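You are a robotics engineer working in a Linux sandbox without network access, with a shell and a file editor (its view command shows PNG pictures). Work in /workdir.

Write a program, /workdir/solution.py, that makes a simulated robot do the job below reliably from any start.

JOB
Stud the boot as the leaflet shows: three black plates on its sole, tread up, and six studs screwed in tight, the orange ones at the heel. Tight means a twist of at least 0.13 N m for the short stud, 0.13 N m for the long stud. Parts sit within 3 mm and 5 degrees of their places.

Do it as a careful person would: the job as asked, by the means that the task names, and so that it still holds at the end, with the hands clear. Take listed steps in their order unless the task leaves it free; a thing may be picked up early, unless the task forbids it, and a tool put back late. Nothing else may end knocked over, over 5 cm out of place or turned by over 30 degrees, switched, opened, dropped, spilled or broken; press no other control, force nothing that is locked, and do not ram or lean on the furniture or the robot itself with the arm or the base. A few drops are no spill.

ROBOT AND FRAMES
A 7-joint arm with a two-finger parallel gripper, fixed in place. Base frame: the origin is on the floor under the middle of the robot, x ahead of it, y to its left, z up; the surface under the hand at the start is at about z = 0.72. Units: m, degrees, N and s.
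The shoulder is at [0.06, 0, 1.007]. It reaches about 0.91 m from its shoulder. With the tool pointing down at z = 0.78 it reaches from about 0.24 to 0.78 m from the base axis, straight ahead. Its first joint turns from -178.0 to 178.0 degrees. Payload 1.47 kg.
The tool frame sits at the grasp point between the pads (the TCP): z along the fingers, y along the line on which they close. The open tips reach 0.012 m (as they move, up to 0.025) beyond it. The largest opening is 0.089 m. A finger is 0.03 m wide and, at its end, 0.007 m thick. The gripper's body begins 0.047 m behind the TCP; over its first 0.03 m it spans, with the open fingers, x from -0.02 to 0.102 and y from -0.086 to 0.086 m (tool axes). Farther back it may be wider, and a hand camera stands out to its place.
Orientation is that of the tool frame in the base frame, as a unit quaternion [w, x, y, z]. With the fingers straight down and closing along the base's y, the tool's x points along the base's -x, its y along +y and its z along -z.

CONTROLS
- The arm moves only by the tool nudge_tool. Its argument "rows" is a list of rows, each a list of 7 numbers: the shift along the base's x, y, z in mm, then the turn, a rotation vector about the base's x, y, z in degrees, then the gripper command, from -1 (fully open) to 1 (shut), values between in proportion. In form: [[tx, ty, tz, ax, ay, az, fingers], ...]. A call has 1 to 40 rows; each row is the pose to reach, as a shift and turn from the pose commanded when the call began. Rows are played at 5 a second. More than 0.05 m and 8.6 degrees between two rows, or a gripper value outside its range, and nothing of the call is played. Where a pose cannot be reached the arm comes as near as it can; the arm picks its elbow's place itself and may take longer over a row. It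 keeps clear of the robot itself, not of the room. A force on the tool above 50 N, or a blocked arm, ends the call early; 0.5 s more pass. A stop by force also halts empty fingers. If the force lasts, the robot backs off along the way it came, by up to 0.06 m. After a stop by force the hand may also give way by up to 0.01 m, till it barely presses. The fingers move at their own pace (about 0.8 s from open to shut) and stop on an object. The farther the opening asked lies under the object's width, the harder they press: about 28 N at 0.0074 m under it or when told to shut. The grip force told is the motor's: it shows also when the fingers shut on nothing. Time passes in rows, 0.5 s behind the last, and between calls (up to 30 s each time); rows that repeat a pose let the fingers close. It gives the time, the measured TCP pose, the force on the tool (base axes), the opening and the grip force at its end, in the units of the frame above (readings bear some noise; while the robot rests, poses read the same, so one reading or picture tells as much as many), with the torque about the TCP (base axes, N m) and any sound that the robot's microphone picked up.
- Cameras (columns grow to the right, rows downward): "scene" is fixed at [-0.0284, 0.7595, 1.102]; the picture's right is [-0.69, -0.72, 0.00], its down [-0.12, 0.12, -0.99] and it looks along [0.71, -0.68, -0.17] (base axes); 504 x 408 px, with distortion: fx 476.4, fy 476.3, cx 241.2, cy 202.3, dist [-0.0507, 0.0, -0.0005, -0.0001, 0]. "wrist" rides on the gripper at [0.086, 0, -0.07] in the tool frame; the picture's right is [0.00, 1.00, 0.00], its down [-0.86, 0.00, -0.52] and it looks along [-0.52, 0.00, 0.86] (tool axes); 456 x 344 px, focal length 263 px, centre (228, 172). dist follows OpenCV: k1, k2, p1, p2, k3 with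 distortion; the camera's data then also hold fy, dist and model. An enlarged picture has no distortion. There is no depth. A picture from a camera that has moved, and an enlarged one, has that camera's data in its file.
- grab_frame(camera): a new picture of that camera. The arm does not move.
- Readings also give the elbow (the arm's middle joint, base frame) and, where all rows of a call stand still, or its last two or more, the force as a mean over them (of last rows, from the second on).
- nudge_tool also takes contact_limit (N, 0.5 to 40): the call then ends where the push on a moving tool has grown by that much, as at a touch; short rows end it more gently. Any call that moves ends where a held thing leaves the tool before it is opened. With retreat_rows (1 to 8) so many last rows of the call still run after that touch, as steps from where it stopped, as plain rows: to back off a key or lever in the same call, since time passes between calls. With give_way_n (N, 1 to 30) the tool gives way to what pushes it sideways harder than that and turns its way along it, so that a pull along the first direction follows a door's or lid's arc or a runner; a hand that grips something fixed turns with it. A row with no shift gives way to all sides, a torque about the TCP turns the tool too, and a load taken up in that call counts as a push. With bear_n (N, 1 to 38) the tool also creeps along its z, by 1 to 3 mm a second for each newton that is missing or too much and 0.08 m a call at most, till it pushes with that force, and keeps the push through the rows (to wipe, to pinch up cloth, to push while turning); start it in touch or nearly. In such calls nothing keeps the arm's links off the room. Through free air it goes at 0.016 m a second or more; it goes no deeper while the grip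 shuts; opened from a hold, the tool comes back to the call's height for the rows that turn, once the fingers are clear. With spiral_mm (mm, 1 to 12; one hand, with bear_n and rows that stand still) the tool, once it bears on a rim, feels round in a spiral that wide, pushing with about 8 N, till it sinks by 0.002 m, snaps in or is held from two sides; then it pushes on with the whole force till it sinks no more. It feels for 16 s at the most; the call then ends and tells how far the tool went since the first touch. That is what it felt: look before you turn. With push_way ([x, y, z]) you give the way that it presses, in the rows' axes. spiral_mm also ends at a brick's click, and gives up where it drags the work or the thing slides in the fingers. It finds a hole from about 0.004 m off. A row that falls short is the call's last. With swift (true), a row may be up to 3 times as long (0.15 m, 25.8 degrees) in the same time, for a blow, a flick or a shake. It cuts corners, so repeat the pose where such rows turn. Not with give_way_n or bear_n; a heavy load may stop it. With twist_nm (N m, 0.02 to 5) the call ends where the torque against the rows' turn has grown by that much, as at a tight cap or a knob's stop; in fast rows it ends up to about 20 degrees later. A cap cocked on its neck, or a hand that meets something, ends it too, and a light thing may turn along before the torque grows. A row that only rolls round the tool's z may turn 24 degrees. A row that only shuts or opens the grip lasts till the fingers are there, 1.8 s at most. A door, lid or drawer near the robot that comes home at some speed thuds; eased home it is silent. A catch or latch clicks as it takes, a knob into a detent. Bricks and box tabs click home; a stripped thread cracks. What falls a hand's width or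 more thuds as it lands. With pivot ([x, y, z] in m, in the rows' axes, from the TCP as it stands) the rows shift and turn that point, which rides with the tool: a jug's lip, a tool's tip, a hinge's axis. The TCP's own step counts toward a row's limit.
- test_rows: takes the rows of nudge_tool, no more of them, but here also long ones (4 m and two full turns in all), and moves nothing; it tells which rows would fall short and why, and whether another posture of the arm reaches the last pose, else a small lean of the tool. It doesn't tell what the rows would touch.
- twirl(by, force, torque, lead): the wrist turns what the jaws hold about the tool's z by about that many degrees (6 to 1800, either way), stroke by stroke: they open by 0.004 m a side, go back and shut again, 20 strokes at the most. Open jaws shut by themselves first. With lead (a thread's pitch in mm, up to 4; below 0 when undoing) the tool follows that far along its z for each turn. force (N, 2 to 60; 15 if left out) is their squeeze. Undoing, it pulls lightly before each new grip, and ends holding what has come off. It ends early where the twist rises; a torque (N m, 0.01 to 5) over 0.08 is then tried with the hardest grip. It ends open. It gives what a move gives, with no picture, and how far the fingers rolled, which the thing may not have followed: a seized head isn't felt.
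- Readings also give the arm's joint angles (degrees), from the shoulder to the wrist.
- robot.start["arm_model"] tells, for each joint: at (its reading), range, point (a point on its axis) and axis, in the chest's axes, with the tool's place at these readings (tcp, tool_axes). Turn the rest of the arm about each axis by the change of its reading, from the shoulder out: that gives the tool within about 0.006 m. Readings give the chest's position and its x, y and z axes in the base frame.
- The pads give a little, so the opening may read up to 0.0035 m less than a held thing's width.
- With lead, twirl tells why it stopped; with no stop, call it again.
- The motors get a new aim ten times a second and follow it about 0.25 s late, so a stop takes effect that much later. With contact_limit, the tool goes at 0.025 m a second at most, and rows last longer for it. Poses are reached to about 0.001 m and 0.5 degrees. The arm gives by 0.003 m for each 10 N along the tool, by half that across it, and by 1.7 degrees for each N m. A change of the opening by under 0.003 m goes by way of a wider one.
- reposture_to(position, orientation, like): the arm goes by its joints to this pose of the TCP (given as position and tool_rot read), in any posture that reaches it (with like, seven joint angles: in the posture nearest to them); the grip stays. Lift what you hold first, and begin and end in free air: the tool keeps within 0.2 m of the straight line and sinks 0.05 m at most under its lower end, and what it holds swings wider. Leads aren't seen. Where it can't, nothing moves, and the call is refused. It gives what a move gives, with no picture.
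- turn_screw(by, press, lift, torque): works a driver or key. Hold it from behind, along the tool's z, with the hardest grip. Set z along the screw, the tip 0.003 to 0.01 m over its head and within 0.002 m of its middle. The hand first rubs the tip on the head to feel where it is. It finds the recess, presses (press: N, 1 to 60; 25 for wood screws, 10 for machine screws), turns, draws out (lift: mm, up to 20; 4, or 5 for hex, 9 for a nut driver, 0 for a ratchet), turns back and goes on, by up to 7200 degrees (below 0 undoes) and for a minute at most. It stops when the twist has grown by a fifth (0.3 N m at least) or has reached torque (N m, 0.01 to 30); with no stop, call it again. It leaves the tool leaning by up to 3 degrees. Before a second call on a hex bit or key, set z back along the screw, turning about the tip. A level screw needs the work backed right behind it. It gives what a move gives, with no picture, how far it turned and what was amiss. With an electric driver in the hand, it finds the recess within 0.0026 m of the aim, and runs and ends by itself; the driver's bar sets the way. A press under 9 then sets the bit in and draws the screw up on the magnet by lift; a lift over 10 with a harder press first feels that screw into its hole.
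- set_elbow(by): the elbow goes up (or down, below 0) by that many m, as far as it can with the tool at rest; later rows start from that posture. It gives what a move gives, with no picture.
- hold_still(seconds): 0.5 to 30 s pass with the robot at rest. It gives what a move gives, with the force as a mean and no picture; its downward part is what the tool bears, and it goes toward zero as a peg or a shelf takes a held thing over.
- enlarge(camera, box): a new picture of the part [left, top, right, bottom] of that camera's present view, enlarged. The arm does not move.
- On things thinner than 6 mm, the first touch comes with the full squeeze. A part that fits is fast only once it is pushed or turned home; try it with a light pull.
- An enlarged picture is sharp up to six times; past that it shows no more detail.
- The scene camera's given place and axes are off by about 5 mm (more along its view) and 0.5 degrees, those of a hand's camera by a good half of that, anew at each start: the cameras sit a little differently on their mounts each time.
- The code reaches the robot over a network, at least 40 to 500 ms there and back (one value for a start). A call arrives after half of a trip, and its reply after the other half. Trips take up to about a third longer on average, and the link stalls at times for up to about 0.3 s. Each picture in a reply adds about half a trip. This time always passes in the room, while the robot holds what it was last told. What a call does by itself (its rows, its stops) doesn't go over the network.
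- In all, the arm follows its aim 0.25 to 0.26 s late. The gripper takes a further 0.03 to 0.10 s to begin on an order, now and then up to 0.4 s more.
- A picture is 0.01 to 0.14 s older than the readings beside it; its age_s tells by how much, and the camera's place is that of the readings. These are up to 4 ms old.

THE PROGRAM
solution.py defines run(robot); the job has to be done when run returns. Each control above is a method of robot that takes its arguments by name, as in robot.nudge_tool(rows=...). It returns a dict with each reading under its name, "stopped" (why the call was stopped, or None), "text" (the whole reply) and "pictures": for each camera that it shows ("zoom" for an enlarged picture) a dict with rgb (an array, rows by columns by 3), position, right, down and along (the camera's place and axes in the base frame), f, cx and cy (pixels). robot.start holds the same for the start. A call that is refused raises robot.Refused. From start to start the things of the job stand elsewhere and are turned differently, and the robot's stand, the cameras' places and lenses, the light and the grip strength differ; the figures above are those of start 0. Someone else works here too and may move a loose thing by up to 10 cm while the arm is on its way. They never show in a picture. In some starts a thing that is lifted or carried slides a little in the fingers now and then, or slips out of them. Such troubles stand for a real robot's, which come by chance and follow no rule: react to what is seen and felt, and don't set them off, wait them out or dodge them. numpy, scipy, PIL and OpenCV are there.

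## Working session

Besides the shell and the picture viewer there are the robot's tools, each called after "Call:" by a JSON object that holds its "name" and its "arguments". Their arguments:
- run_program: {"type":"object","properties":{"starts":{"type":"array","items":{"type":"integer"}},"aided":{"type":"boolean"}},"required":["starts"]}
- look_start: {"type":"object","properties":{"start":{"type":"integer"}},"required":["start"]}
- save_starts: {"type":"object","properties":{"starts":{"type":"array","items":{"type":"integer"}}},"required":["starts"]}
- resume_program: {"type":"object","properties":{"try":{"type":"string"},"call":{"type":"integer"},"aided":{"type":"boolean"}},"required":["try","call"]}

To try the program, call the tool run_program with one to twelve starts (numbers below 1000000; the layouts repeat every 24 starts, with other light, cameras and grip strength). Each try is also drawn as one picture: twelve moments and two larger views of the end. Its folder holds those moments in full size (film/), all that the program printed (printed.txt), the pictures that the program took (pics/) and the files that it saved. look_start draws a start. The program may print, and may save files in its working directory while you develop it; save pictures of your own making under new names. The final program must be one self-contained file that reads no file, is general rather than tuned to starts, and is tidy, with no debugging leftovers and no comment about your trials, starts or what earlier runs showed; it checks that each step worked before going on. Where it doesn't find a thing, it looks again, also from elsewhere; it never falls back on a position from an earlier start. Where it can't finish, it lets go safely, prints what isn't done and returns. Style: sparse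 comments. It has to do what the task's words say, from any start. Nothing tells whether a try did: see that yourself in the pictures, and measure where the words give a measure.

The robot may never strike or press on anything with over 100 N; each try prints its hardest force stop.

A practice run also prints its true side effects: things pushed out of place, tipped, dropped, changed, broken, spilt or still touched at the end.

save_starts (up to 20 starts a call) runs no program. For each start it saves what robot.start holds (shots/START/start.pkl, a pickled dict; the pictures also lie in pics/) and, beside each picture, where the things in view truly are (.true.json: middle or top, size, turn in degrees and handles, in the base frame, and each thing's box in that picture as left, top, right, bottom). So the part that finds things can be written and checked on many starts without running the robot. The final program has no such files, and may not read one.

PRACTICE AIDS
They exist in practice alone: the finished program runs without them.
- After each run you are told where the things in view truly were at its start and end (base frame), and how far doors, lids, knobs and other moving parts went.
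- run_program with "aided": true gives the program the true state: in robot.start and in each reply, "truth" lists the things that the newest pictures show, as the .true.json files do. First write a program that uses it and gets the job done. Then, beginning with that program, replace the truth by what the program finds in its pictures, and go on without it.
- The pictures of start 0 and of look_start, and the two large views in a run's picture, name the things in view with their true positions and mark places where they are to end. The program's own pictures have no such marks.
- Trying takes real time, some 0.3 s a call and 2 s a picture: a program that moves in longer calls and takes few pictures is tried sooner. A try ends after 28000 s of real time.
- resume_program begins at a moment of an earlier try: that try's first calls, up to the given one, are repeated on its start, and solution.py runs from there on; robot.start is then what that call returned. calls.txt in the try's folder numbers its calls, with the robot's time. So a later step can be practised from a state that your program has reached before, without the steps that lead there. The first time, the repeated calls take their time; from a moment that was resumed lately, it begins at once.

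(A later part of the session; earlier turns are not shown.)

```bash
cd /workdir; cat src/i_job.py
```

```text
TIGHT = 0.2
PITCH = 1.0
VANTAGES = np.array([[x, y, MAT] for x, y in (
    (-0.02, -0.28), (-0.16, -0.26), (-0.02, 0.26), (-0.2, 0.0), (0.14, -0.05), (-0.2, 0.28), (0.1, -0.33))])
# Views of the sockets: yaw, lean, distance, and the slope at which the camera sees them.
SOCKET_VIEWS = ((0, 25, 0.19, (0, -0.16)), (0, 31, 0.26, (0.3, -0.3)), (0, 31, 0.26, (-0.3, -0.3)),
                (0, 0, 0.18, (0, -0.16)), (95, 0, 0.2, (0, -0.25)), (45, 15, 0.2, (0, -0.25)),
                (-45, 15, 0.2, (0, -0.25)), (-95, 0, 0.2, (0, -0.25)))


class Job:
    def __init__(self, robot):
        self.arm, self.chain, self.refused = Arm(robot), Chain(robot.start), robot.Refused
        self.station = self.planner = self.held = self.way = self.down = None
        self.calibrated, self.fitted, self.lost_at = False, {}, {}

    # Getting about

    def boxes(self):
        return self.held.boxes() if self.held else hand_boxes(self.arm.width)

    def swing_to(self, posture, pose=None, splits=2):
        """Goes to a posture by the joints, in shorter legs where the robot finds no way."""
        there = self.arm.reposture(pose or self.chain.forward(posture)[0], posture)
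        self.check_hold()
        if there or self.arm.stopped or not splits:
            return there
        halfway = (self.arm.q + posture) / 2
        return self.swing_to(halfway, None, splits - 1) and self.swing_to(posture, pose, splits - 1)

    def travel(self, posture, pose):
        """Goes through free air to a pose; where there is no way, it first draws farther back."""
        arm = self.arm
        self.back_out()
        for _ in range(3):
            stops = self.planner.route(arm.q, posture, self.boxes())
            if stops and all(map(self.swing_to, stops[:-1])) and self.swing_to(posture, pose):
                arm.move(pose, rest=1)
                return
            away = self.planner.approach(arm.tool, arm.q, self.boxes(), self.station.obstacles(), 0.07)
            log("   no way", arm.q.round(), posture.round(), bool(stops), bool(away))  # DEV
            arm.move(away.standoff if away else arm.aim.shifted(0.03 * Z), contact_limit=8)
        raise Failed("there is no clear way")

    def travel_to(self, way):
        self.planner.failed.append(way.goal)
        self.travel(way.posture, way.standoff)
        self.planner.failed.pop()

    def back_out(self):
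        """Leaves a work pose the way the hand came."""
        way, self.way = self.way, None
        if way:
            self.arm.shift(max(way.above.p[2] - self.arm.tool.p[2], 0.004) * Z, step=0.006, rest=0)
            self.arm.move(way.standoff)

    def come_near(self, way):
        self.way = way
        if self.arm.aim.gap(way.standoff)[0] > 0.002:
            self.arm.move(way.standoff, rest=0)
        return self.arm.move(way.above, rest=0, contact_limit=8)

    def go_in(self, way, short):
        """Comes to rest `short` above the goal."""
        near = way.goal.shifted(short * Z)
        if self.come_near(way):
            self.arm.settle(near, step=0.004, contact_limit=5)
        self.check_hold()
        if self.arm.tool.gap(near)[0] > 0.0025:
            self.planner.failed.append(way.goal)
            raise Failed("the hand met something on its way in")

    def stands_at(self, way):
        distance, degrees = self.arm.tool.gap(way.standoff)
        return distance < 0.025 and degrees < 12

    def view_from(self, tools, costs):
        """Goes to the best of these poses that can be reached; returns whether there is one."""
        options = self.planner.ranked(tools, costs, self.boxes(), self.station.obstacles(), 0.015, self.arm.q)
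        for k, posture, _ in options[:2]:
            with contextlib.suppress(Failed):
                self.travel(posture, tools[k])
                return True
        return False

    def look_down_at(self, point, distance):
        yaw, lean = np.array(list(itertools.product((0, -25, 25), (31, 40, 50, 60))), float).T
        tools = self.arm.viewing(point, hand(bearing(point) / 2 + yaw, lean), distance)
        return self.view_from(tools, np.abs(yaw) / 20 + lean / 8)

    # Finding things

    def set_station(self, boot):
        self.station = Station(boot)
        self.planner = Planner(self.chain, self.station)

    def find_station(self):
        for x, y, z in ((0.4, 0.08, 1.2), (0.36, -0.1, 1.24), (0.36, 0.26, 1.24), (0.28, 0.08, 1.28)):
            pose = Pose(np.array([[x, y, z]]), hand(np.zeros(1), 40))
            self.arm.reposture(pose[0], self.chain.postures(pose)[0][0])
            self.arm.move(self.arm.aim, rest=1)
            board, whole = find_board(self.arm.look())
            if whole:
                break
        else:
            raise Failed("the board was not found")
        self.set_station(board if board.R[0, 0] > 0 else board.turned(180 * Z))
        middle, boot = board.p + RING * Z, None
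        for distance in (0.28, 0.22, 0.34):
            if not boot and self.look_down_at(middle, distance):
                boot = find_boot(self.arm.look(middle, 0.11), self.station.boot)
        if not boot:
            raise Failed("the boot's sockets were not found")
        self.set_station(boot)
        middle, views = (boot @ SOCKETS).mean(0), []
        for yaw, lean, distance, slope in SOCKET_VIEWS:
            if self.view_from(self.arm.viewing(middle, hand([yaw], lean), distance, slope), np.zeros(1)):
                views.append(self.arm.look(middle, 0.115 if abs(yaw) > 30 else 0.09))
        self.arm.eye, boot = calibrate(views, self.arm.eye, boot)
        log("boot", boot.p.round(4), bearing(boot.R[:, 0]).round(2), len(views))  # DEV
        self.set_station(boot)
        self.measure_block()
        self.calibrated = True

    def measure_block(self):
        block = self.station.block
        if self.look_down_at(block.p, 0.22):
            view = self.arm.look(block.p, 0.1)
            pose = refine(view, BLOCK, block, np.eye(3), [2, 2, 0.1, 0.1, 0.1, 1])
            log("block", ((pose.p - block.p) / MM).round(1), np.round(agreement(view, BLOCK, pose), 2))  # DEV
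            if agreement(view, BLOCK, pose)[1] > 0.6:
                self.station.block = pose

    def loose(self, shape):
        return [part for part in self.station.parts if part.shape is shape and part not in self.fitted.values()]

    def inspect(self, shapes, near, within, earlier=None):
        """Looks closely at a place and notes the part that rests there."""
        radius = within + (0.02 if isinstance(shapes[0], Stud) else 0.05)
        seen = identify(self.arm.look(near, radius), self.station, shapes, near, within, earlier)
        log("  inspect", rel(self, near), seen and (seen.shape.name, round(seen.tilt), rel(self, seen.middle), round(bearing(seen.pose.R[:, 0]))))  # DEV
        if earlier:
            self.station.parts.remove(earlier)
        if seen and not any(part.shape is seen.shape and np.linalg.norm(part.middle - seen.middle) < 0.012
                            for part in self.station.parts):
            self.station.parts.append(seen)
            return seen
        return None

    def search(self, shape):
        """Looks from one place after another until a loose part of this shape is known."""
        studs = isinstance(shape, Stud)
        shapes, total, spots, size = ((LONG, SHORT), 6, stud_spots, 0.018) if studs else (PLATES, 3, plate_spots, 0.025)
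        places = self.station.boot @ VANTAGES
        likely = self.lost_at.pop(shape, places[0 if studs else 2])
        self.back_out()
        self.arm.grip(FULL_OPEN)

        def known():
            return [part for part in self.station.parts if part.shape in shapes]

        for visit, place in enumerate(sorted(places, key=lambda p: np.linalg.norm(p - likely))):
            if self.look_down_at(place, 0.38):
                for spot in spots(self.arm.look(), self.station)[:12]:
                    if len(known()) < total and all(np.linalg.norm(spot - p.middle) > size for p in known()):
                        self.inspect(shapes, spot, size)
            if self.loose(shape) and (visit or len(known()) >= total):
                return
        if self.look_down_at(self.station.boot @ (SOLE * Z), 0.25):
            for x, y in itertools.product((-0.025, 0.025), np.arange(-0.125, 0.13, 0.05)):
                if not self.loose(shape):
                    self.inspect([shape], self.station.boot @ np.array([x, y, PLATE_TOP + 0.005]), 0.028)
        if not self.loose(shape):
            self.station.parts = list(self.fitted.values())
            raise Failed(f"no {shape.name} was found", 4)

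    # Taking and carrying

    def check_hold(self):
        if self.held and self.arm.width < self.held.width - 0.006:
            shape, self.held = self.held.shape, None
            self.lost_at[shape] = self.arm.tool.p
            raise Failed(f"the {shape.name} slipped out")

    def take(self, shape):
        """Picks up a part of this shape."""
        part, fresh = None, False
        for _ in range(6):
            if not self.loose(shape):
                self.search(shape)
            plans = [(plan_grasp(self.planner, p, self.arm.q), p) for p in ([part] if part else self.loose(shape))]
            plans = [plan for plan in plans if plan[0]]
            if not plans:
                self.station.parts = [p for p in self.station.parts if p not in self.loose(shape)]
                raise Failed(f"no {shape.name} can be gripped", 3)
            grasp, part = min(plans, key=lambda plan: plan[0].cost)
            log(f" grasp {shape.name} t{part.tilt:.0f}", rel(self, part.middle), f"cost {grasp.cost:.1f} w{grasp.width / MM:.0f} play {grasp.play / MM} slant {slant(grasp.grip):.0f} lean {angle(grasp.way.goal.R[:, 2], -Z):.0f} z {(grasp.grip.p[2] - tip_reach(grasp.width)) / MM:.1f}", grasp.way.posture.round())  # DEV
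            if fresh and self.stands_at(grasp.way):
                return self.close_on(part, grasp)
            self.back_out()
            self.arm.grip(grasp.width + 2 * grasp.play)
            self.travel_to(grasp.way)
            self.lost_at[shape] = part.middle
            part, fresh = self.inspect([shape], part.middle, 0.012, part), True
        raise Failed(f"the {shape.name} could not be lined up", 3)

    def close_on(self, part, grasp):
        arm = self.arm
        if abs(arm.opening - min(grasp.width + 2 * grasp.play, FULL_OPEN)) > MM:
            arm.grip(grasp.width + 2 * grasp.play)
        self.station.parts.remove(part)
        self.go_in(grasp.way, 0.002)
        arm.shift(-0.002 * Z, contact_limit=5)
        grasp.grip = grasp.grip.shifted((arm.tool.inv() @ part.pose.p - grasp.grip.p) * [1, 0, 1])
        arm.grip(0)
        log("   at grasp", ((arm.tool.p - grasp.way.goal.p) / MM).round(1), "width", arm.width)  # DEV
        if abs(arm.width - grasp.width) > 0.004:
            arm.grip(grasp.width + 2 * grasp.play)
            raise Failed(f"the fingers did not close on the {part.shape.name}")
        self.held, self.down = grasp, -arm.tool.R[2]
        self.back_out()
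        self.see_grip()

    def see_grip(self):
        """Sees how the part now sits in the fingers."""
        self.check_hold()
        held, tool = self.held, self.arm.tool
        expected = tool @ held.grip
        view = self.arm.look(expected @ held.shape.middle, 0.022 if isinstance(held.shape, Stud) else 0.05)
        pose = find_in_hand(view, held.shape, expected, (-Z, tool.R @ self.down))
        log("  in hand", pose and (((tool.inv() @ pose).p - held.grip.p) / MM).round(1), pose and turn_of((tool.inv() @ pose).R @ held.grip.R.T).round(1), pose and np.round(agreement(view, held.shape, pose), 2), self.arm.width)  # DEV
        self.down = -tool.R[2]
        if pose:
            held.grip = tool.inv() @ pose
        else:
            held.setbacks += 1

    def carry(self, choose):
        """Carries the part to the place that `choose` plans for its grip, and does what it says there."""
        for tries in range(6):
            action, way = choose() if self.held.setbacks < 3 else self.interim()
            log(" carry", action.__name__, rel(self, way.goal.p), round(angle(way.goal.R[:, 2], -Z)), way.posture.round())  # DEV
            if tries and self.stands_at(way):
                return action(way)
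            self.travel_to(way)
            self.see_grip()
        raise Failed(f"the {self.held.shape.name} keeps sliding in the fingers")

    def let_go(self, play):
        """Opens and backs out; returns the part's shape and where it was left."""
        held, self.held = self.held, None
        middle = self.lost_at[held.shape] = self.arm.tool @ (held.grip @ held.shape.middle)
        self.arm.grip(held.width + 2 * play)
        self.back_out()
        return held.shape, middle

    def lower_into(self, way, depth, push):
        """Lowers the part by `depth` into its place, feeling round if it meets a rim; returns whether it went in."""
        inside = way.goal.p[2] + max(0.35 * depth, 0.001)
        self.go_in(way, depth + 0.0015)
        self.arm.shift(-(depth + 0.002) * Z, step=0.0015, rest=1, contact_limit=push)
        log("   lowered", ((self.arm.tool.p - way.goal.p) / MM).round(1), "of", round(depth / MM, 1))  # DEV
        self.check_hold()
        if self.arm.tool.p[2] > inside:
            self.arm.feel_round(push - 2)
            log("   felt", ((self.arm.tool.p - way.goal.p) / MM).round(1))  # DEV
            self.check_hold()
        return self.arm.tool.p[2] < inside

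    # Putting down

    def interim(self):
        """A place from which the part can be taken with a better grip."""
        held = self.held
        way = isinstance(held.shape, Stud) and held.setbacks < 4 and plan_hole(self.planner, held, self.arm.q)
        if way:
            return self.stand_in_hole, way
        way = plan_ground(self.planner, held, self.arm.tool.p, self.arm.q)
        if way:
            return self.lay_down, way
        raise Failed(f"there is no place for the {held.shape.name}")

    def stand_in_hole(self, way):
        foot = ((way.goal @ self.held.grip) @ self.held.shape.hull)[:, 2].min()
        if not self.lower_into(way, self.station.holes()[0, 2] - foot, 7):
            raise Failed("the stud does not enter the block")
        shape, middle = self.let_go(0.0035)
        self.inspect([shape], middle, 0.015)

    def lay_down(self, way):
        if self.come_near(way):
            self.arm.move(way.goal.shifted(-MM * Z), step=0.0015, contact_limit=3)
        self.check_hold()
        shape, middle = self.let_go(0.005)
        self.inspect([shape], middle, 0.02)

    # The steps

    def seated(self, plate):
        seat = self.station.seat(plate)
        view = self.arm.look(seat.p, 0.05)
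        pose = refine(view, plate, seat, np.eye(3), [1.5, 1.5, 1.5, 2, 2, 2])
        distance, degrees = pose.gap(seat)
        log("  seated?", plate.name, ((pose.p - seat.p) / MM).round(1), turn_of(pose.R @ seat.R.T).round(1), np.round(agreement(view, plate, pose), 2))  # DEV
        return agreement(view, plate, pose)[1] > 0.55 and distance < 0.0025 and degrees < 4

    def note_fitted(self, step, shape, pose):
        self.fitted[step] = Sighting(shape, pose)
        self.station.parts.append(self.fitted[step])

    def fit_plate(self, plate):
        place = self.station.seat(plate)

        def seat(way):
            if not self.lower_into(way, RING - SOLE + MM - short_of_sole(self.held.grip, self.held.width), 10):
                raise Failed(f"the {plate.name} does not go over its sockets")
            self.let_go(0.003)
            if not self.seated(plate):
                self.inspect([plate], place @ plate.middle, 0.03)
                raise Failed(f"the {plate.name} does not lie flat on the sole")
            self.note_fitted(plate, plate, place)

        def choose():
            way = plan_seat(self.planner, self.held, self.arm.q)
            return (seat, way) if way else self.interim()

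        if not self.held:
            self.take(plate)
        self.carry(choose)

    def stud_height(self, shape, socket):
        """How far the stud in a socket stands proud of its plate, or None if none stands there."""
        view = self.arm.look(socket + 0.008 * Z, 0.025)

        def score(pose):
            return agreement(view, shape, pose)[0]

        starts = [Pose(socket + height * MM * Z, turn(roll * Z)) for height in range(8) for roll in range(0, 60, 10)]
        pose = max((refine(view, shape, start, np.eye(3), [0.15, 0.15, 2, 0.5, 0.5, 8])
                    for start in sorted(starts, key=score)[-4:]), key=score)
        log("  stud", ((pose.p - socket) / MM).round(1), np.round(agreement(view, shape, pose), 2))  # DEV
        return pose.p[2] - socket[2] if agreement(view, shape, pose)[1] > 0.5 else None

    def tighten(self, shape, socket):
        """Turns a stud that stands in its socket; returns whether it went down and resists the full torque."""
        arm, height = self.arm, SHANK - MM
        for stage in range(8):
            rolled = arm.twirl(by=600, lead=PITCH, torque=TIGHT)
            if arm.width < 2 * HEX_FLAT:
                raise Failed(f"the {shape.name} fell out of its socket")
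            seen = self.stud_height(shape, socket)
            height = height - rolled / 360 * PITCH * MM if seen is None else seen
            if stage and "torque" in arm.stopped and rolled < 45:
                return height < 0.0015
            # Fingertips that brush the plate's tread feel like a tight stud, so they are kept well above it.
            centred = socket + (max(height, 0.001) + 0.0045 + tip_reach(2 * HEX_FLAT)) * Z
            arm.settle(Pose(centred, hand(bearing(arm.tool.R[:, 0]))), contact_limit=5)
        return False

    def fit_stud(self, index):
        arm, shape = self.arm, LONG if index < 2 else SHORT
        socket = self.station.boot @ (SOCKETS[index] + (PLATE_TOP - RING) * Z)

        def screw(way):
            self.go_in(way, 0.0035)
            arm.move(arm.aim.shifted((way.goal.p[2] - arm.tool.p[2] - 0.0025) * Z), 0.001, 1, contact_limit=3)
            log("   touch", ((arm.tool.p - way.goal.p) / MM).round(1))  # DEV
            self.check_hold()
            held, self.held, self.lost_at[shape] = self.held, None, socket
            if not self.tighten(shape, socket):
                arm.twirl(by=-1800, lead=-PITCH)
                arm.grip(0)
                held.grip = Pose((tip_reach(held.width) + 0.004) * Z, held.grip.R)
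                self.held, held.setbacks = held, 2
                raise Failed(f"the {shape.name} did not screw in", 2)
            self.back_out()
            self.note_fitted(index, shape, Pose(socket, np.eye(3)))

        def choose():
            way = ready_to_screw(self.held.grip, 1.0) and plan_socket(self.planner, self.held, socket, arm.q)
            return (screw, way) if way else self.interim()

        if not self.held:
            self.take(shape)
        self.carry(choose)

    def do(self, step, done, patience=24):
        """Repeats a step until it is done; troubles use up the patience."""
        while not done():
            patience -= 1
            try:
                step()
            except (Failed, self.refused) as trouble:
                print("Trouble:", trouble)
                patience -= getattr(trouble, "weight", 1)
                self.back_out()
                if self.held:
                    self.held.setbacks += 1
            if patience <= 0 and not done():
                raise Failed("too many attempts")

    def work(self):
        self.do(self.find_station, lambda: self.calibrated, 6)
        for plate in PLATES:
            self.do(lambda: self.fit_plate(plate), lambda: plate in self.fitted)
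        for index in range(len(SOCKETS)):
            self.do(lambda: self.fit_stud(index), lambda: index in self.fitted)

    def finish(self):
        """Leaves the hand empty and clear of the work."""
        with contextlib.suppress(Failed, self.refused):
            if self.held:
                self.held.setbacks = 4
                self.carry(self.interim)
        if self.held:
            self.arm.shift(-0.4 * Z, contact_limit=4)
            self.let_go(0.005)
            self.arm.shift(0.08 * Z)
        if self.station:
            self.look_down_at(self.station.boot @ (SOLE * Z), 0.3)


def run(robot):
    job = Job(robot)
    try:
        job.work()
        print("The boot is studded.")
    except (Failed, robot.Refused) as trouble:
        print("Not done:", trouble)
    job.finish()
```

```bash
cd /workdir; cat src/a_common.py src/b_view.py src/c_shapes.py
```

```text
"""Studs the boot: heel, ball and toe plate, then the long and the short studs."""
import contextlib
import itertools
from dataclasses import dataclass

import cv2
import numpy as np
from scipy.ndimage import median_filter
from scipy.optimize import least_squares
from scipy.spatial.transform import Rotation

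MM = 0.001
X, Y, Z = np.eye(3)
FULL_OPEN = 0.089

# The workstation in the boot's frame: y toward the heel, z up from the table.
TABLE_Z = 0.72
MAT, RISER, BLOCK_TOP, SOLE, PLATE_TOP, RING = 0.011, 0.021, 0.023, 0.177, 0.185, 0.1839
BOARD = np.array([0.145, 0.34])
HOLES = np.array([[x, y, BLOCK_TOP] for x in (-0.05, 0.012, 0.074) for y in (-0.272, -0.21)])
SOCKETS = np.array([[mid + side * half, y, RING] for mid, half, y in (
    (-0.0002, 0.0215, 0.1022), (-0.0002, 0.02405, -0.0181), (-0.0026, 0.028, -0.0685)) for side in (-1, 1)])

SHANK, SHANK_R, HEX_HEIGHT, HEX_FLAT = 0.006, 0.003, 0.009, 0.0085


class Failed(Exception):
    """A step that did not work. The weight tells how little a new attempt promises."""

    def __init__(self, what, weight=1):
        super().__init__(what)
        self.weight = weight


def unit(v):
    v = np.asarray(v, float)
    return v / np.maximum(np.linalg.norm(v, axis=-1, keepdims=True), 1e-12)


def turn(degrees):
    return Rotation.from_rotvec(np.array(degrees, float), degrees=True).as_matrix()


def turn_of(R):
    return Rotation.from_matrix(np.array(R)).as_rotvec(degrees=True)


def heading(degrees):
    a = np.radians(degrees)
    return np.stack([np.cos(a), np.sin(a), 0 * a], -1)


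def bearing(v):
    return np.degrees(np.arctan2(v[..., 1], v[..., 0]))


def angle(a, b):
    return np.degrees(np.arccos(np.clip(unit(a) @ unit(b), -1, 1)))


def wrap(degrees):
    return (degrees + 180) % 360 - 180


def hand(yaw, lean=0.0):
    """Tool axes: the camera's side faces `yaw`, and the fingers lean that way from straight down."""
    return turn(np.multiply.outer(yaw, Z)) @ turn(np.multiply.outer(lean, -Y)) @ np.diag([1.0, -1.0, -1.0])


@dataclass(eq=False)
class Pose:
    """A position and axes, or a stack of them."""

    p: np.ndarray
    R: np.ndarray

    def __matmul__(self, other):
        if isinstance(other, Pose):
            return Pose(self @ other.p, self.R @ other.R)
        return self.p + (self.R @ np.asarray(other)[..., None])[..., 0]

    def __getitem__(self, index):
        return Pose(self.p[index], self.R[index])

    def inv(self):
        back = np.swapaxes(self.R, -1, -2)
        return Pose(-(back @ self.p[..., None])[..., 0], back)

    def shifted(self, by):
        p = self.p + by
        return Pose(p, np.broadcast_to(self.R, p.shape + (3,)))

    def turned(self, degrees, about=None):
        Q, about = turn(degrees), self.p if about is None else about
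        return Pose(about + Q @ (self.p - about), Q @ self.R)

    def gap(self, other):
        """Distance and angle to another pose."""
        return np.linalg.norm(other.p - self.p), np.linalg.norm(turn_of(other.R @ self.R.T))


def stacked(poses):
    return Pose(np.array([pose.p for pose in poses]), np.array([pose.R for pose in poses]))


def tip_reach(width):
    """How far the fingertips stand beyond the TCP at this opening."""
    return np.sqrt(0.055 ** 2 - (width / 2 - 0.009035) ** 2) - 0.03004


def hand_boxes(width, play=0.0):
    """The hand as boxes (low, high corner) in the tool frame, fingertips first. Fingers sweep `play` outward."""
    y, tip = width / 2 + play, tip_reach(width)
    paired = [((-0.016, width / 2, tip - 0.041), (0.016, y + 0.007, tip)),
              ((-0.009, y + 0.007, tip - 0.042), (0.009, y + 0.013, tip - 0.009)),
              ((-0.015, y + 0.003, tip - 0.066), (0.015, y + 0.021, tip - 0.040)),
              ((-0.007, y + 0.015, tip - 0.072), (0.007, y + 0.034, tip - 0.050)),
              ((-0.007, 0.045, -0.085), (0.007, 0.057 + 0.67 * y, tip - 0.062))]
    boxes = [box for lo, hi in paired
             for box in ((lo, hi), ((lo[0], -hi[1], lo[2]), (hi[0], -lo[1], hi[2])))]
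    boxes += [((-0.026, -0.051, -0.08), (0.026, 0.051, -0.047)),
              ((-0.037, -0.051, -0.16), (0.037, 0.051, -0.08)),
              ((-0.045, -0.048, -0.29), (0.045, 0.048, -0.16)),
              ((-0.059, -0.018, -0.122), (-0.034, 0.018, -0.083)),
              ((0.072, -0.017, -0.104), (0.11, 0.017, -0.066)),
              ((0.035, -0.006, -0.13), (0.075, 0.006, -0.092))]
    return np.array(boxes)


def corners(box):
    return np.array(list(itertools.product(*np.transpose(box))))


class View:
    """A picture of the wrist camera. `eye` is the camera's pose in the tool frame."""

    def __init__(self, picture, tool, width, eye):
        self.rgb = picture["rgb"].astype(np.float32)
        self.size = np.array(self.rgb.shape[1::-1])
        self.f, self.centre = picture["f"], np.array([picture["cx"], picture["cy"]]) - 0.5
        self.tool, self.camera = tool, tool @ eye
        self.hidden = np.zeros(self.rgb.shape[:2], np.uint8)
        self.hide(tool, hand_boxes(width)[:8])
        self.field = None

    def hide(self, frame, boxes):
        for box in boxes:
            outline = cv2.convexHull(self.pixel(frame @ corners(box)).round().astype(np.int32))
            cv2.fillConvexPoly(self.hidden, outline, 1)

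    def pixel(self, points):
        d = (np.asarray(points) - self.camera.p) @ self.camera.R
        return self.centre + self.f * d[..., :2] / np.maximum(d[..., 2:], 0.01)

    def on_level(self, pixels, z):
        xy = (np.asarray(pixels, float) - self.centre) / self.f
        ray = np.concatenate([xy, np.ones_like(xy[..., :1])], -1) @ self.camera.R.T
        return self.camera.p + ray * (z - self.camera.p[2]) / ray[..., 2:]

    def scale(self, point):
        """Pixels per metre at a point."""
        return self.f / ((point - self.camera.p) @ self.camera.R[:, 2])

    def sample(self, image, pixels):
        flat = np.asarray(pixels, np.float32).reshape(-1, pixels.shape[-2], 2)
        out = cv2.remap(image, flat, None, cv2.INTER_LINEAR, borderMode=cv2.BORDER_REPLICATE)
        return out.reshape(pixels.shape[:-1] + image.shape[2:])

    def shows(self, pixels):
        inside = ((pixels > 1) & (pixels < self.size - 2)).all(-1)
        u, v = np.moveaxis(np.clip(pixels, 0, self.size - 1).astype(int), -1, 0)
        return inside & (self.hidden[v, u] == 0)

    def plan(self, middle, half, step, axes=np.eye(3)):
        """The level through `middle` seen from straight above: colours, points and where it shows."""
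        xs, ys = (np.arange(-round(h / step), round(h / step) + 1) * step for h in np.broadcast_to(half, 2))
        points = middle + np.stack(np.meshgrid(xs, ys, [0.0], indexing="ij"), -1)[:, :, 0] @ axes.T
        pixels = self.pixel(points)
        return self.sample(self.rgb, pixels), points, self.shows(pixels)

    def edges(self):
        """Edge direction as a doubled angle; its length nears 1 at a crisp edge and stays low in soft shadows."""
        if self.field is None:
            image = cv2.GaussianBlur(np.log(self.rgb + 25), (0, 0), 0.8)
            gx, gy = (cv2.Sobel(image, cv2.CV_32F, *d, scale=1 / 8) for d in ((1, 0), (0, 1)))
            xx, yy, xy = (gx * gx).mean(2), (gy * gy).mean(2), (gx * gy).mean(2)
            power = xx + yy + 1e-12
            smooth = (gx * cv2.GaussianBlur(gx, (0, 0), 2.0) + gy * cv2.GaussianBlur(gy, (0, 0), 2.0)).mean(2)
            crisp = np.clip(2.2 * (1 - smooth / power), 0, 1)
            floor = max(6 * np.median(power), 1e-4)
            self.field = np.dstack([xx - yy, 2 * xy]) * (crisp / (power + floor))[..., None]
        return self.field


def blueness(rgb):
    return (rgb[..., 2] - rgb[..., 0]) / (rgb[..., 2] + rgb[..., 0] + 10)


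def find_board(view):
    """The blue board's pose (either end may be the heel's) and whether all of it shows."""
    below = np.append(view.camera.p[:2], TABLE_Z + MAT)
    rgb, points, shows = view.plan(below, 0.7, 0.003)
    mask = cv2.morphologyEx(((blueness(rgb) > 0.02) & shows).astype(np.uint8), cv2.MORPH_OPEN, np.ones((3, 3)))
    count, labels, stats, _ = cv2.connectedComponentsWithStats(mask)
    best = None
    for k in np.nonzero(stats[1:, 4] * 0.003 ** 2 > 0.02)[0] + 1:
        middle, sides, yaw = cv2.minAreaRect(points[labels == k][:, :2].astype(np.float32))
        misfit = np.abs(np.sort(sides) - 2 * BOARD + 0.008).max()
        if best is None or misfit < best[0]:
            best = misfit, Pose(np.append(middle, TABLE_Z), turn((yaw + 90 * (sides[0] > sides[1])) * Z))
    return (None, False) if best is None else (best[1], best[0] < 0.025)


def ring_match(view, middle, half, step):
    """How well each point of a level matches the brass rim of a socket."""
    pad = round(0.008 / step)
    rgb, points, shows = view.plan(middle, np.add(half, pad * step), step)
    hue = (rgb[..., 1] - rgb[..., 2]) / (np.abs(rgb[..., 0] - rgb[..., 2]) + 10)
    brown = blueness(rgb) < -0.3
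    hue = np.clip(hue - np.median(hue[brown] if brown.any() else hue), 0, 0.14) * (blueness(rgb) < -0.15)
    radius = np.hypot(*np.mgrid[-pad:pad + 1, -pad:pad + 1]) * step
    rim = np.clip((0.0058 - radius) / 0.0004 + 0.5, 0, 1) * np.clip((radius - 0.0032) / 0.0004 + 0.5, 0, 1)
    match = cv2.matchTemplate(hue.astype(np.float32), rim.astype(np.float32), cv2.TM_CCOEFF_NORMED)
    whole = cv2.erode(shows.astype(np.uint8), (radius < 0.007).astype(np.uint8))[pad:-pad, pad:-pad]
    return np.nan_to_num(match) * whole, points[pad:-pad, pad:-pad]


def find_ring(view, near, within=0.008):
    """The middle of a socket's rim on the level of `near`, or None."""
    step = 0.0002
    match, points = ring_match(view, near, within, step)
    i, j = np.unravel_index(match.argmax(), match.shape)
    if match[i, j] < 0.55 or not (0 < i < len(match) - 1 and 0 < j < len(match) - 1):
        return None
    lines = match[i - 1:i + 2, j], match[i, j - 1:j + 2]
    if min(map(min, lines)) <= 0:
        return None
    return points[i, j] + step * np.array([(a - c) / (2 * (a + c - 2 * b) - 1e-9) for a, b, c in lines] + [0])


def find_boot(view, board):
    """The boot's frame from the pattern of its sockets, or None."""
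    step = 0.0005
    match, points = ring_match(view, board.p + RING * Z, 0.15, step)
    match = cv2.dilate(match, np.ones((5, 5)))
    shifts = np.stack(np.mgrid[-60:61, -60:61], -1).reshape(-1, 1, 2)
    best = 0.45, None
    for yaw in np.add.outer([0, 180], np.arange(-5, 5.1, 0.5)).ravel():
        R = turn(yaw * Z) @ board.R
        cells = shifts + np.round((SOCKETS @ R.T)[:, :2] / step).astype(int) + len(match) // 2
        score = match[cells[..., 0], cells[..., 1]].mean(1)
        if score.max() > best[0]:
            best = score.max(), Pose(board.p + np.append(shifts[score.argmax(), 0] * step, 0), R)
    return best[1]


def calibrate(views, eye, boot):
    """Fits the camera's pose on the hand and the boot's frame to the sockets in several views."""
    sightings = []
    for view in views:
        rings = [(k, find_ring(view, socket, 0.009)) for k, socket in enumerate(boot @ SOCKETS)]
        rings = [(k, view.pixel(ring)) for k, ring in rings if ring is not None]
        if len(rings) >= 3:
            sightings.append((view, *map(np.array, zip(*rings))))
    if len(sightings) < 4:
        raise Failed("the sockets show in too few views")

    def mounted(x):
        return eye @ Pose(x[:3] * MM, turn(x[3:6]))

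    def frame(x):
        return Pose(boot.p + x[6:9] * MM, turn(x[9] * Z) @ boot.R)

    def residuals(x):
        out = [x[:3] / 3, x[3:6] / 0.3, x[10:] / 0.15]
        for (view, which, pixels), wobble in zip(sightings, x[10:].reshape(-1, 3)):
            view.camera = view.tool.shifted(wobble * MM) @ mounted(x)
            error = view.pixel(frame(x) @ SOCKETS[which]) - pixels
            out.append(error.ravel() / view.scale(frame(x) @ (RING * Z)) / 0.0001)
        return np.concatenate(out)

    fit = least_squares(residuals, np.zeros(10 + 3 * len(sightings)), loss="soft_l1", f_scale=2)
    if np.median(np.abs(fit.fun[6:])) > 3:
        raise Failed("the views of the sockets do not agree")
    log("calibration", fit.x[:10].round(2), np.median(np.abs(fit.fun[6:])).round(2), np.abs(fit.x[10:]).max().round(2))  # DEV
    return mounted(fit.x), frame(fit.x)


def circle(radius, z, middle=(0.0, 0.0), span=(0, 360), spacing=0.0012):
    """Points on an arc about the z axis, and the steps between them."""
    n = max(3, round(radius * np.radians(span[1] - span[0]) / spacing))
    a = np.radians(span[0] + (np.arange(n) + 0.5) / n * (span[1] - span[0]))
    points = np.stack([middle[0] + radius * np.cos(a), middle[1] + radius * np.sin(a), np.full(n, z)], 1)
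    return points, np.stack([-np.sin(a), np.cos(a), 0 * a], 1) * radius * (a[1] - a[0])


def line(start, end, spacing=0.0012):
    along = np.subtract(end, start)
    n = max(2, round(np.linalg.norm(along) / spacing))
    return start + np.outer((np.arange(n) + 0.5) / n, along), np.tile(along / n, (n, 1))


def joined(curves):
    return tuple(np.concatenate(part) for part in zip(*curves))


class Shape:
    """A part's model. Subclasses give its edges, its solid and the ways it can rest."""

    DEPTHS = np.array([0.8, 1.6, 2.6, 4, 6, 8.5, 11.5, 15, 19]) * MM

    def outline(self, view, pose):
        """The edges that a camera sees: points (own frame), pixels, normals in the picture, lengths (m)."""
        eye = pose.inv() @ view.camera.p
        points, steps = self.edges(eye)
        behind = self.solid(points[:, None] + unit(eye - points)[:, None] * self.DEPTHS[:, None]).any(1)
        points, steps = points[~behind], steps[~behind]
        pixels = view.pixel(pose @ points)
        along = view.pixel(pose @ (points + steps)) - pixels
        return points, pixels, unit(along[:, ::-1] * [-1, 1]), np.linalg.norm(along, axis=1) / view.scale(pose.p)

    def resting(self, xy, R, level):
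        """The pose with these axes whose middle is over xy and whose lowest point is on a level."""
        shift = np.append(np.asarray(xy)[:2] - (R @ self.middle)[:2], level - (self.hull @ R[2]).min())
        return Pose(shift, R)

    def twins(self, pose):
        """The poses in which the part looks the same."""
        return [Pose(pose.p, pose.R @ turn(a * Z)) for a in range(0, 360, self.symmetry)]

    def like(self, pose, other):
        return min(self.twins(pose), key=lambda twin: twin.gap(other)[1])


class Stud(Shape):
    """Origin in the middle of the hexagon's underside, z toward the dome, x across flats."""

    symmetry = 60

    def __init__(self, name, top, tip_radius, orange, lying, tilts):
        self.name, self.top, self.orange, self.lying, self.tilts = name, top, orange, lying, (0, lying, *tilts, 180)
        self.middle = np.array([0, 0, (top - SHANK) / 2])
        self.cones = ((-SHANK + 0.0005, SHANK_R, 0, SHANK_R), (HEX_HEIGHT, 0.0081, top - 0.0006, tip_radius))
        corner = [HEX_FLAT / np.cos(np.pi / 6) * heading(30 + 60 * k) for k in range(7)]
        sides = [line(a + up * Z, b + up * Z) for a, b in zip(corner, corner[1:]) for up in (0, HEX_HEIGHT)]
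        sides += [line(a, a + HEX_HEIGHT * Z) for a in corner[:6]]
        rims = [circle(r, z) for z0, r0, z1, r1 in self.cones for z, r in ((z0, r0), (z1, r1))]
        self.fixed = joined(sides + rims)
        ends = [circle(SHANK_R - 0.0005, -SHANK)[0], circle(tip_radius - 0.001, top)[0]]
        self.hull = np.concatenate([self.fixed[0], *ends, corner, corner + HEX_HEIGHT * Z])
        self.flats = np.array([heading(60 * k) for k in range(3)])

    def edges(self, eye):
        curves = [self.fixed]
        for z0, r0, z1, r1 in self.cones:
            cosine = (r0 + (eye[2] - z0) * (r1 - r0) / (z1 - z0)) / (np.hypot(*eye[:2]) + 1e-9)
            for side in (-1, 1) if abs(cosine) < 1 else ():
                out = heading(bearing(eye) + side * np.degrees(np.arccos(cosine)))
                curves.append(line(r0 * out + z0 * Z, r1 * out + z1 * Z))
        return joined(curves)

    def solid(self, points, skin=0.0001):
        z, radius = points[..., 2], np.hypot(points[..., 0], points[..., 1])
        inside = (np.abs(points @ self.flats.T).max(-1) < HEX_FLAT - skin) & (z > skin) & (z < HEX_HEIGHT - skin)
        for z0, r0, z1, r1 in self.cones:
            inside |= (z > z0 + skin) & (z < z1 - skin) & (radius < r0 + (z - z0) * (r1 - r0) / (z1 - z0) - skin)
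        return inside

    def rests(self, propped):
        """Groups of axes in which the stud can lie, freely or propped: each group is one tilt at all headings."""
        return [[turn(yaw * Z) @ turn(tilt * Y) for yaw in np.arange(0, 360 if 0 < tilt < 180 else 60, 7.5)]
                for tilt in (range(15, 180, 15) if propped else self.tilts)]


class Slab(Shape):
    """A flat part with holes. Origin in the middle of its underside; `radii` round its -y and +y corners."""

    lying = 0

    def __init__(self, name, size, radii, holes, hole_radius):
        self.name, self.radii, self.hole_radius = name, radii, hole_radius
        self.symmetry = 180 if radii[0] == radii[1] else 360
        self.half, self.top = np.array(size[:2]) / 2, size[2]
        self.place = holes.mean(0) * [1, 1, 0]
        self.holes, self.middle = (holes - self.place)[:, :2], self.top / 2 * Z
        (x, y), curves = self.half, []
        for z in (0, self.top):
            for k, sign in enumerate(np.array([[1, 1], [-1, 1], [-1, -1], [1, -1]])):
                radius = radii[int(sign[1] > 0)]
                curves.append(circle(radius, z, sign * (self.half - radius), (90 * k, 90 * k + 90)))
            for side, radius in zip((-1, 1), radii):
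                curves.append(line([radius - x, side * y, z], [x - radius, side * y, z], 0.002))
                curves.append(line([side * x, radii[0] - y, z], [side * x, y - radii[1], z], 0.002))
            curves += [circle(hole_radius, z, hole) for hole in self.holes]
        self.fixed = joined(curves)
        self.hull = self.fixed[0]

    def edges(self, eye):
        return self.fixed

    def solid(self, points, skin=0.0001):
        radius = np.where(points[..., 1] > 0, self.radii[1], self.radii[0])
        beyond = np.maximum(np.abs(points[..., :2]) - self.half + radius[..., None], 0)
        to_hole = np.linalg.norm(points[..., None, :2] - self.holes, axis=-1).min(-1)
        return ((np.linalg.norm(beyond, axis=-1) < radius - skin) & (to_hole > self.hole_radius + skin)
                & (points[..., 2] > skin) & (points[..., 2] < self.top - skin))

    def rests(self, propped):
        tilts = [tilt * axis for tilt in (-36, -18, 18, 36) for axis in (X, Y)] if propped else [0 * X]
        return [[turn(yaw * Z) @ turn(tilt) for yaw in np.arange(0, self.symmetry, 4)] for tilt in tilts]


PLATES = (Slab("heel plate", (0.067, 0.046, 0.008), (0.004, 0.018), SOCKETS[0:2], 0.00685),
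          Slab("ball plate", (0.082, 0.038, 0.008), (0.009, 0.009), SOCKETS[2:4], 0.00685),
          Slab("toe plate", (0.092, 0.038, 0.008), (0.009, 0.009), SOCKETS[4:6], 0.00685))
BLOCK = Slab("block", (0.164, 0.101, BLOCK_TOP - MAT), (0.0005, 0.0005), HOLES, 0.00365)
LONG = Stud("long stud", 0.0217, 0.0054, True, 103, (45,))
SHORT = Stud("short stud", 0.016, 0.006, False, 90, (45, 111))
```

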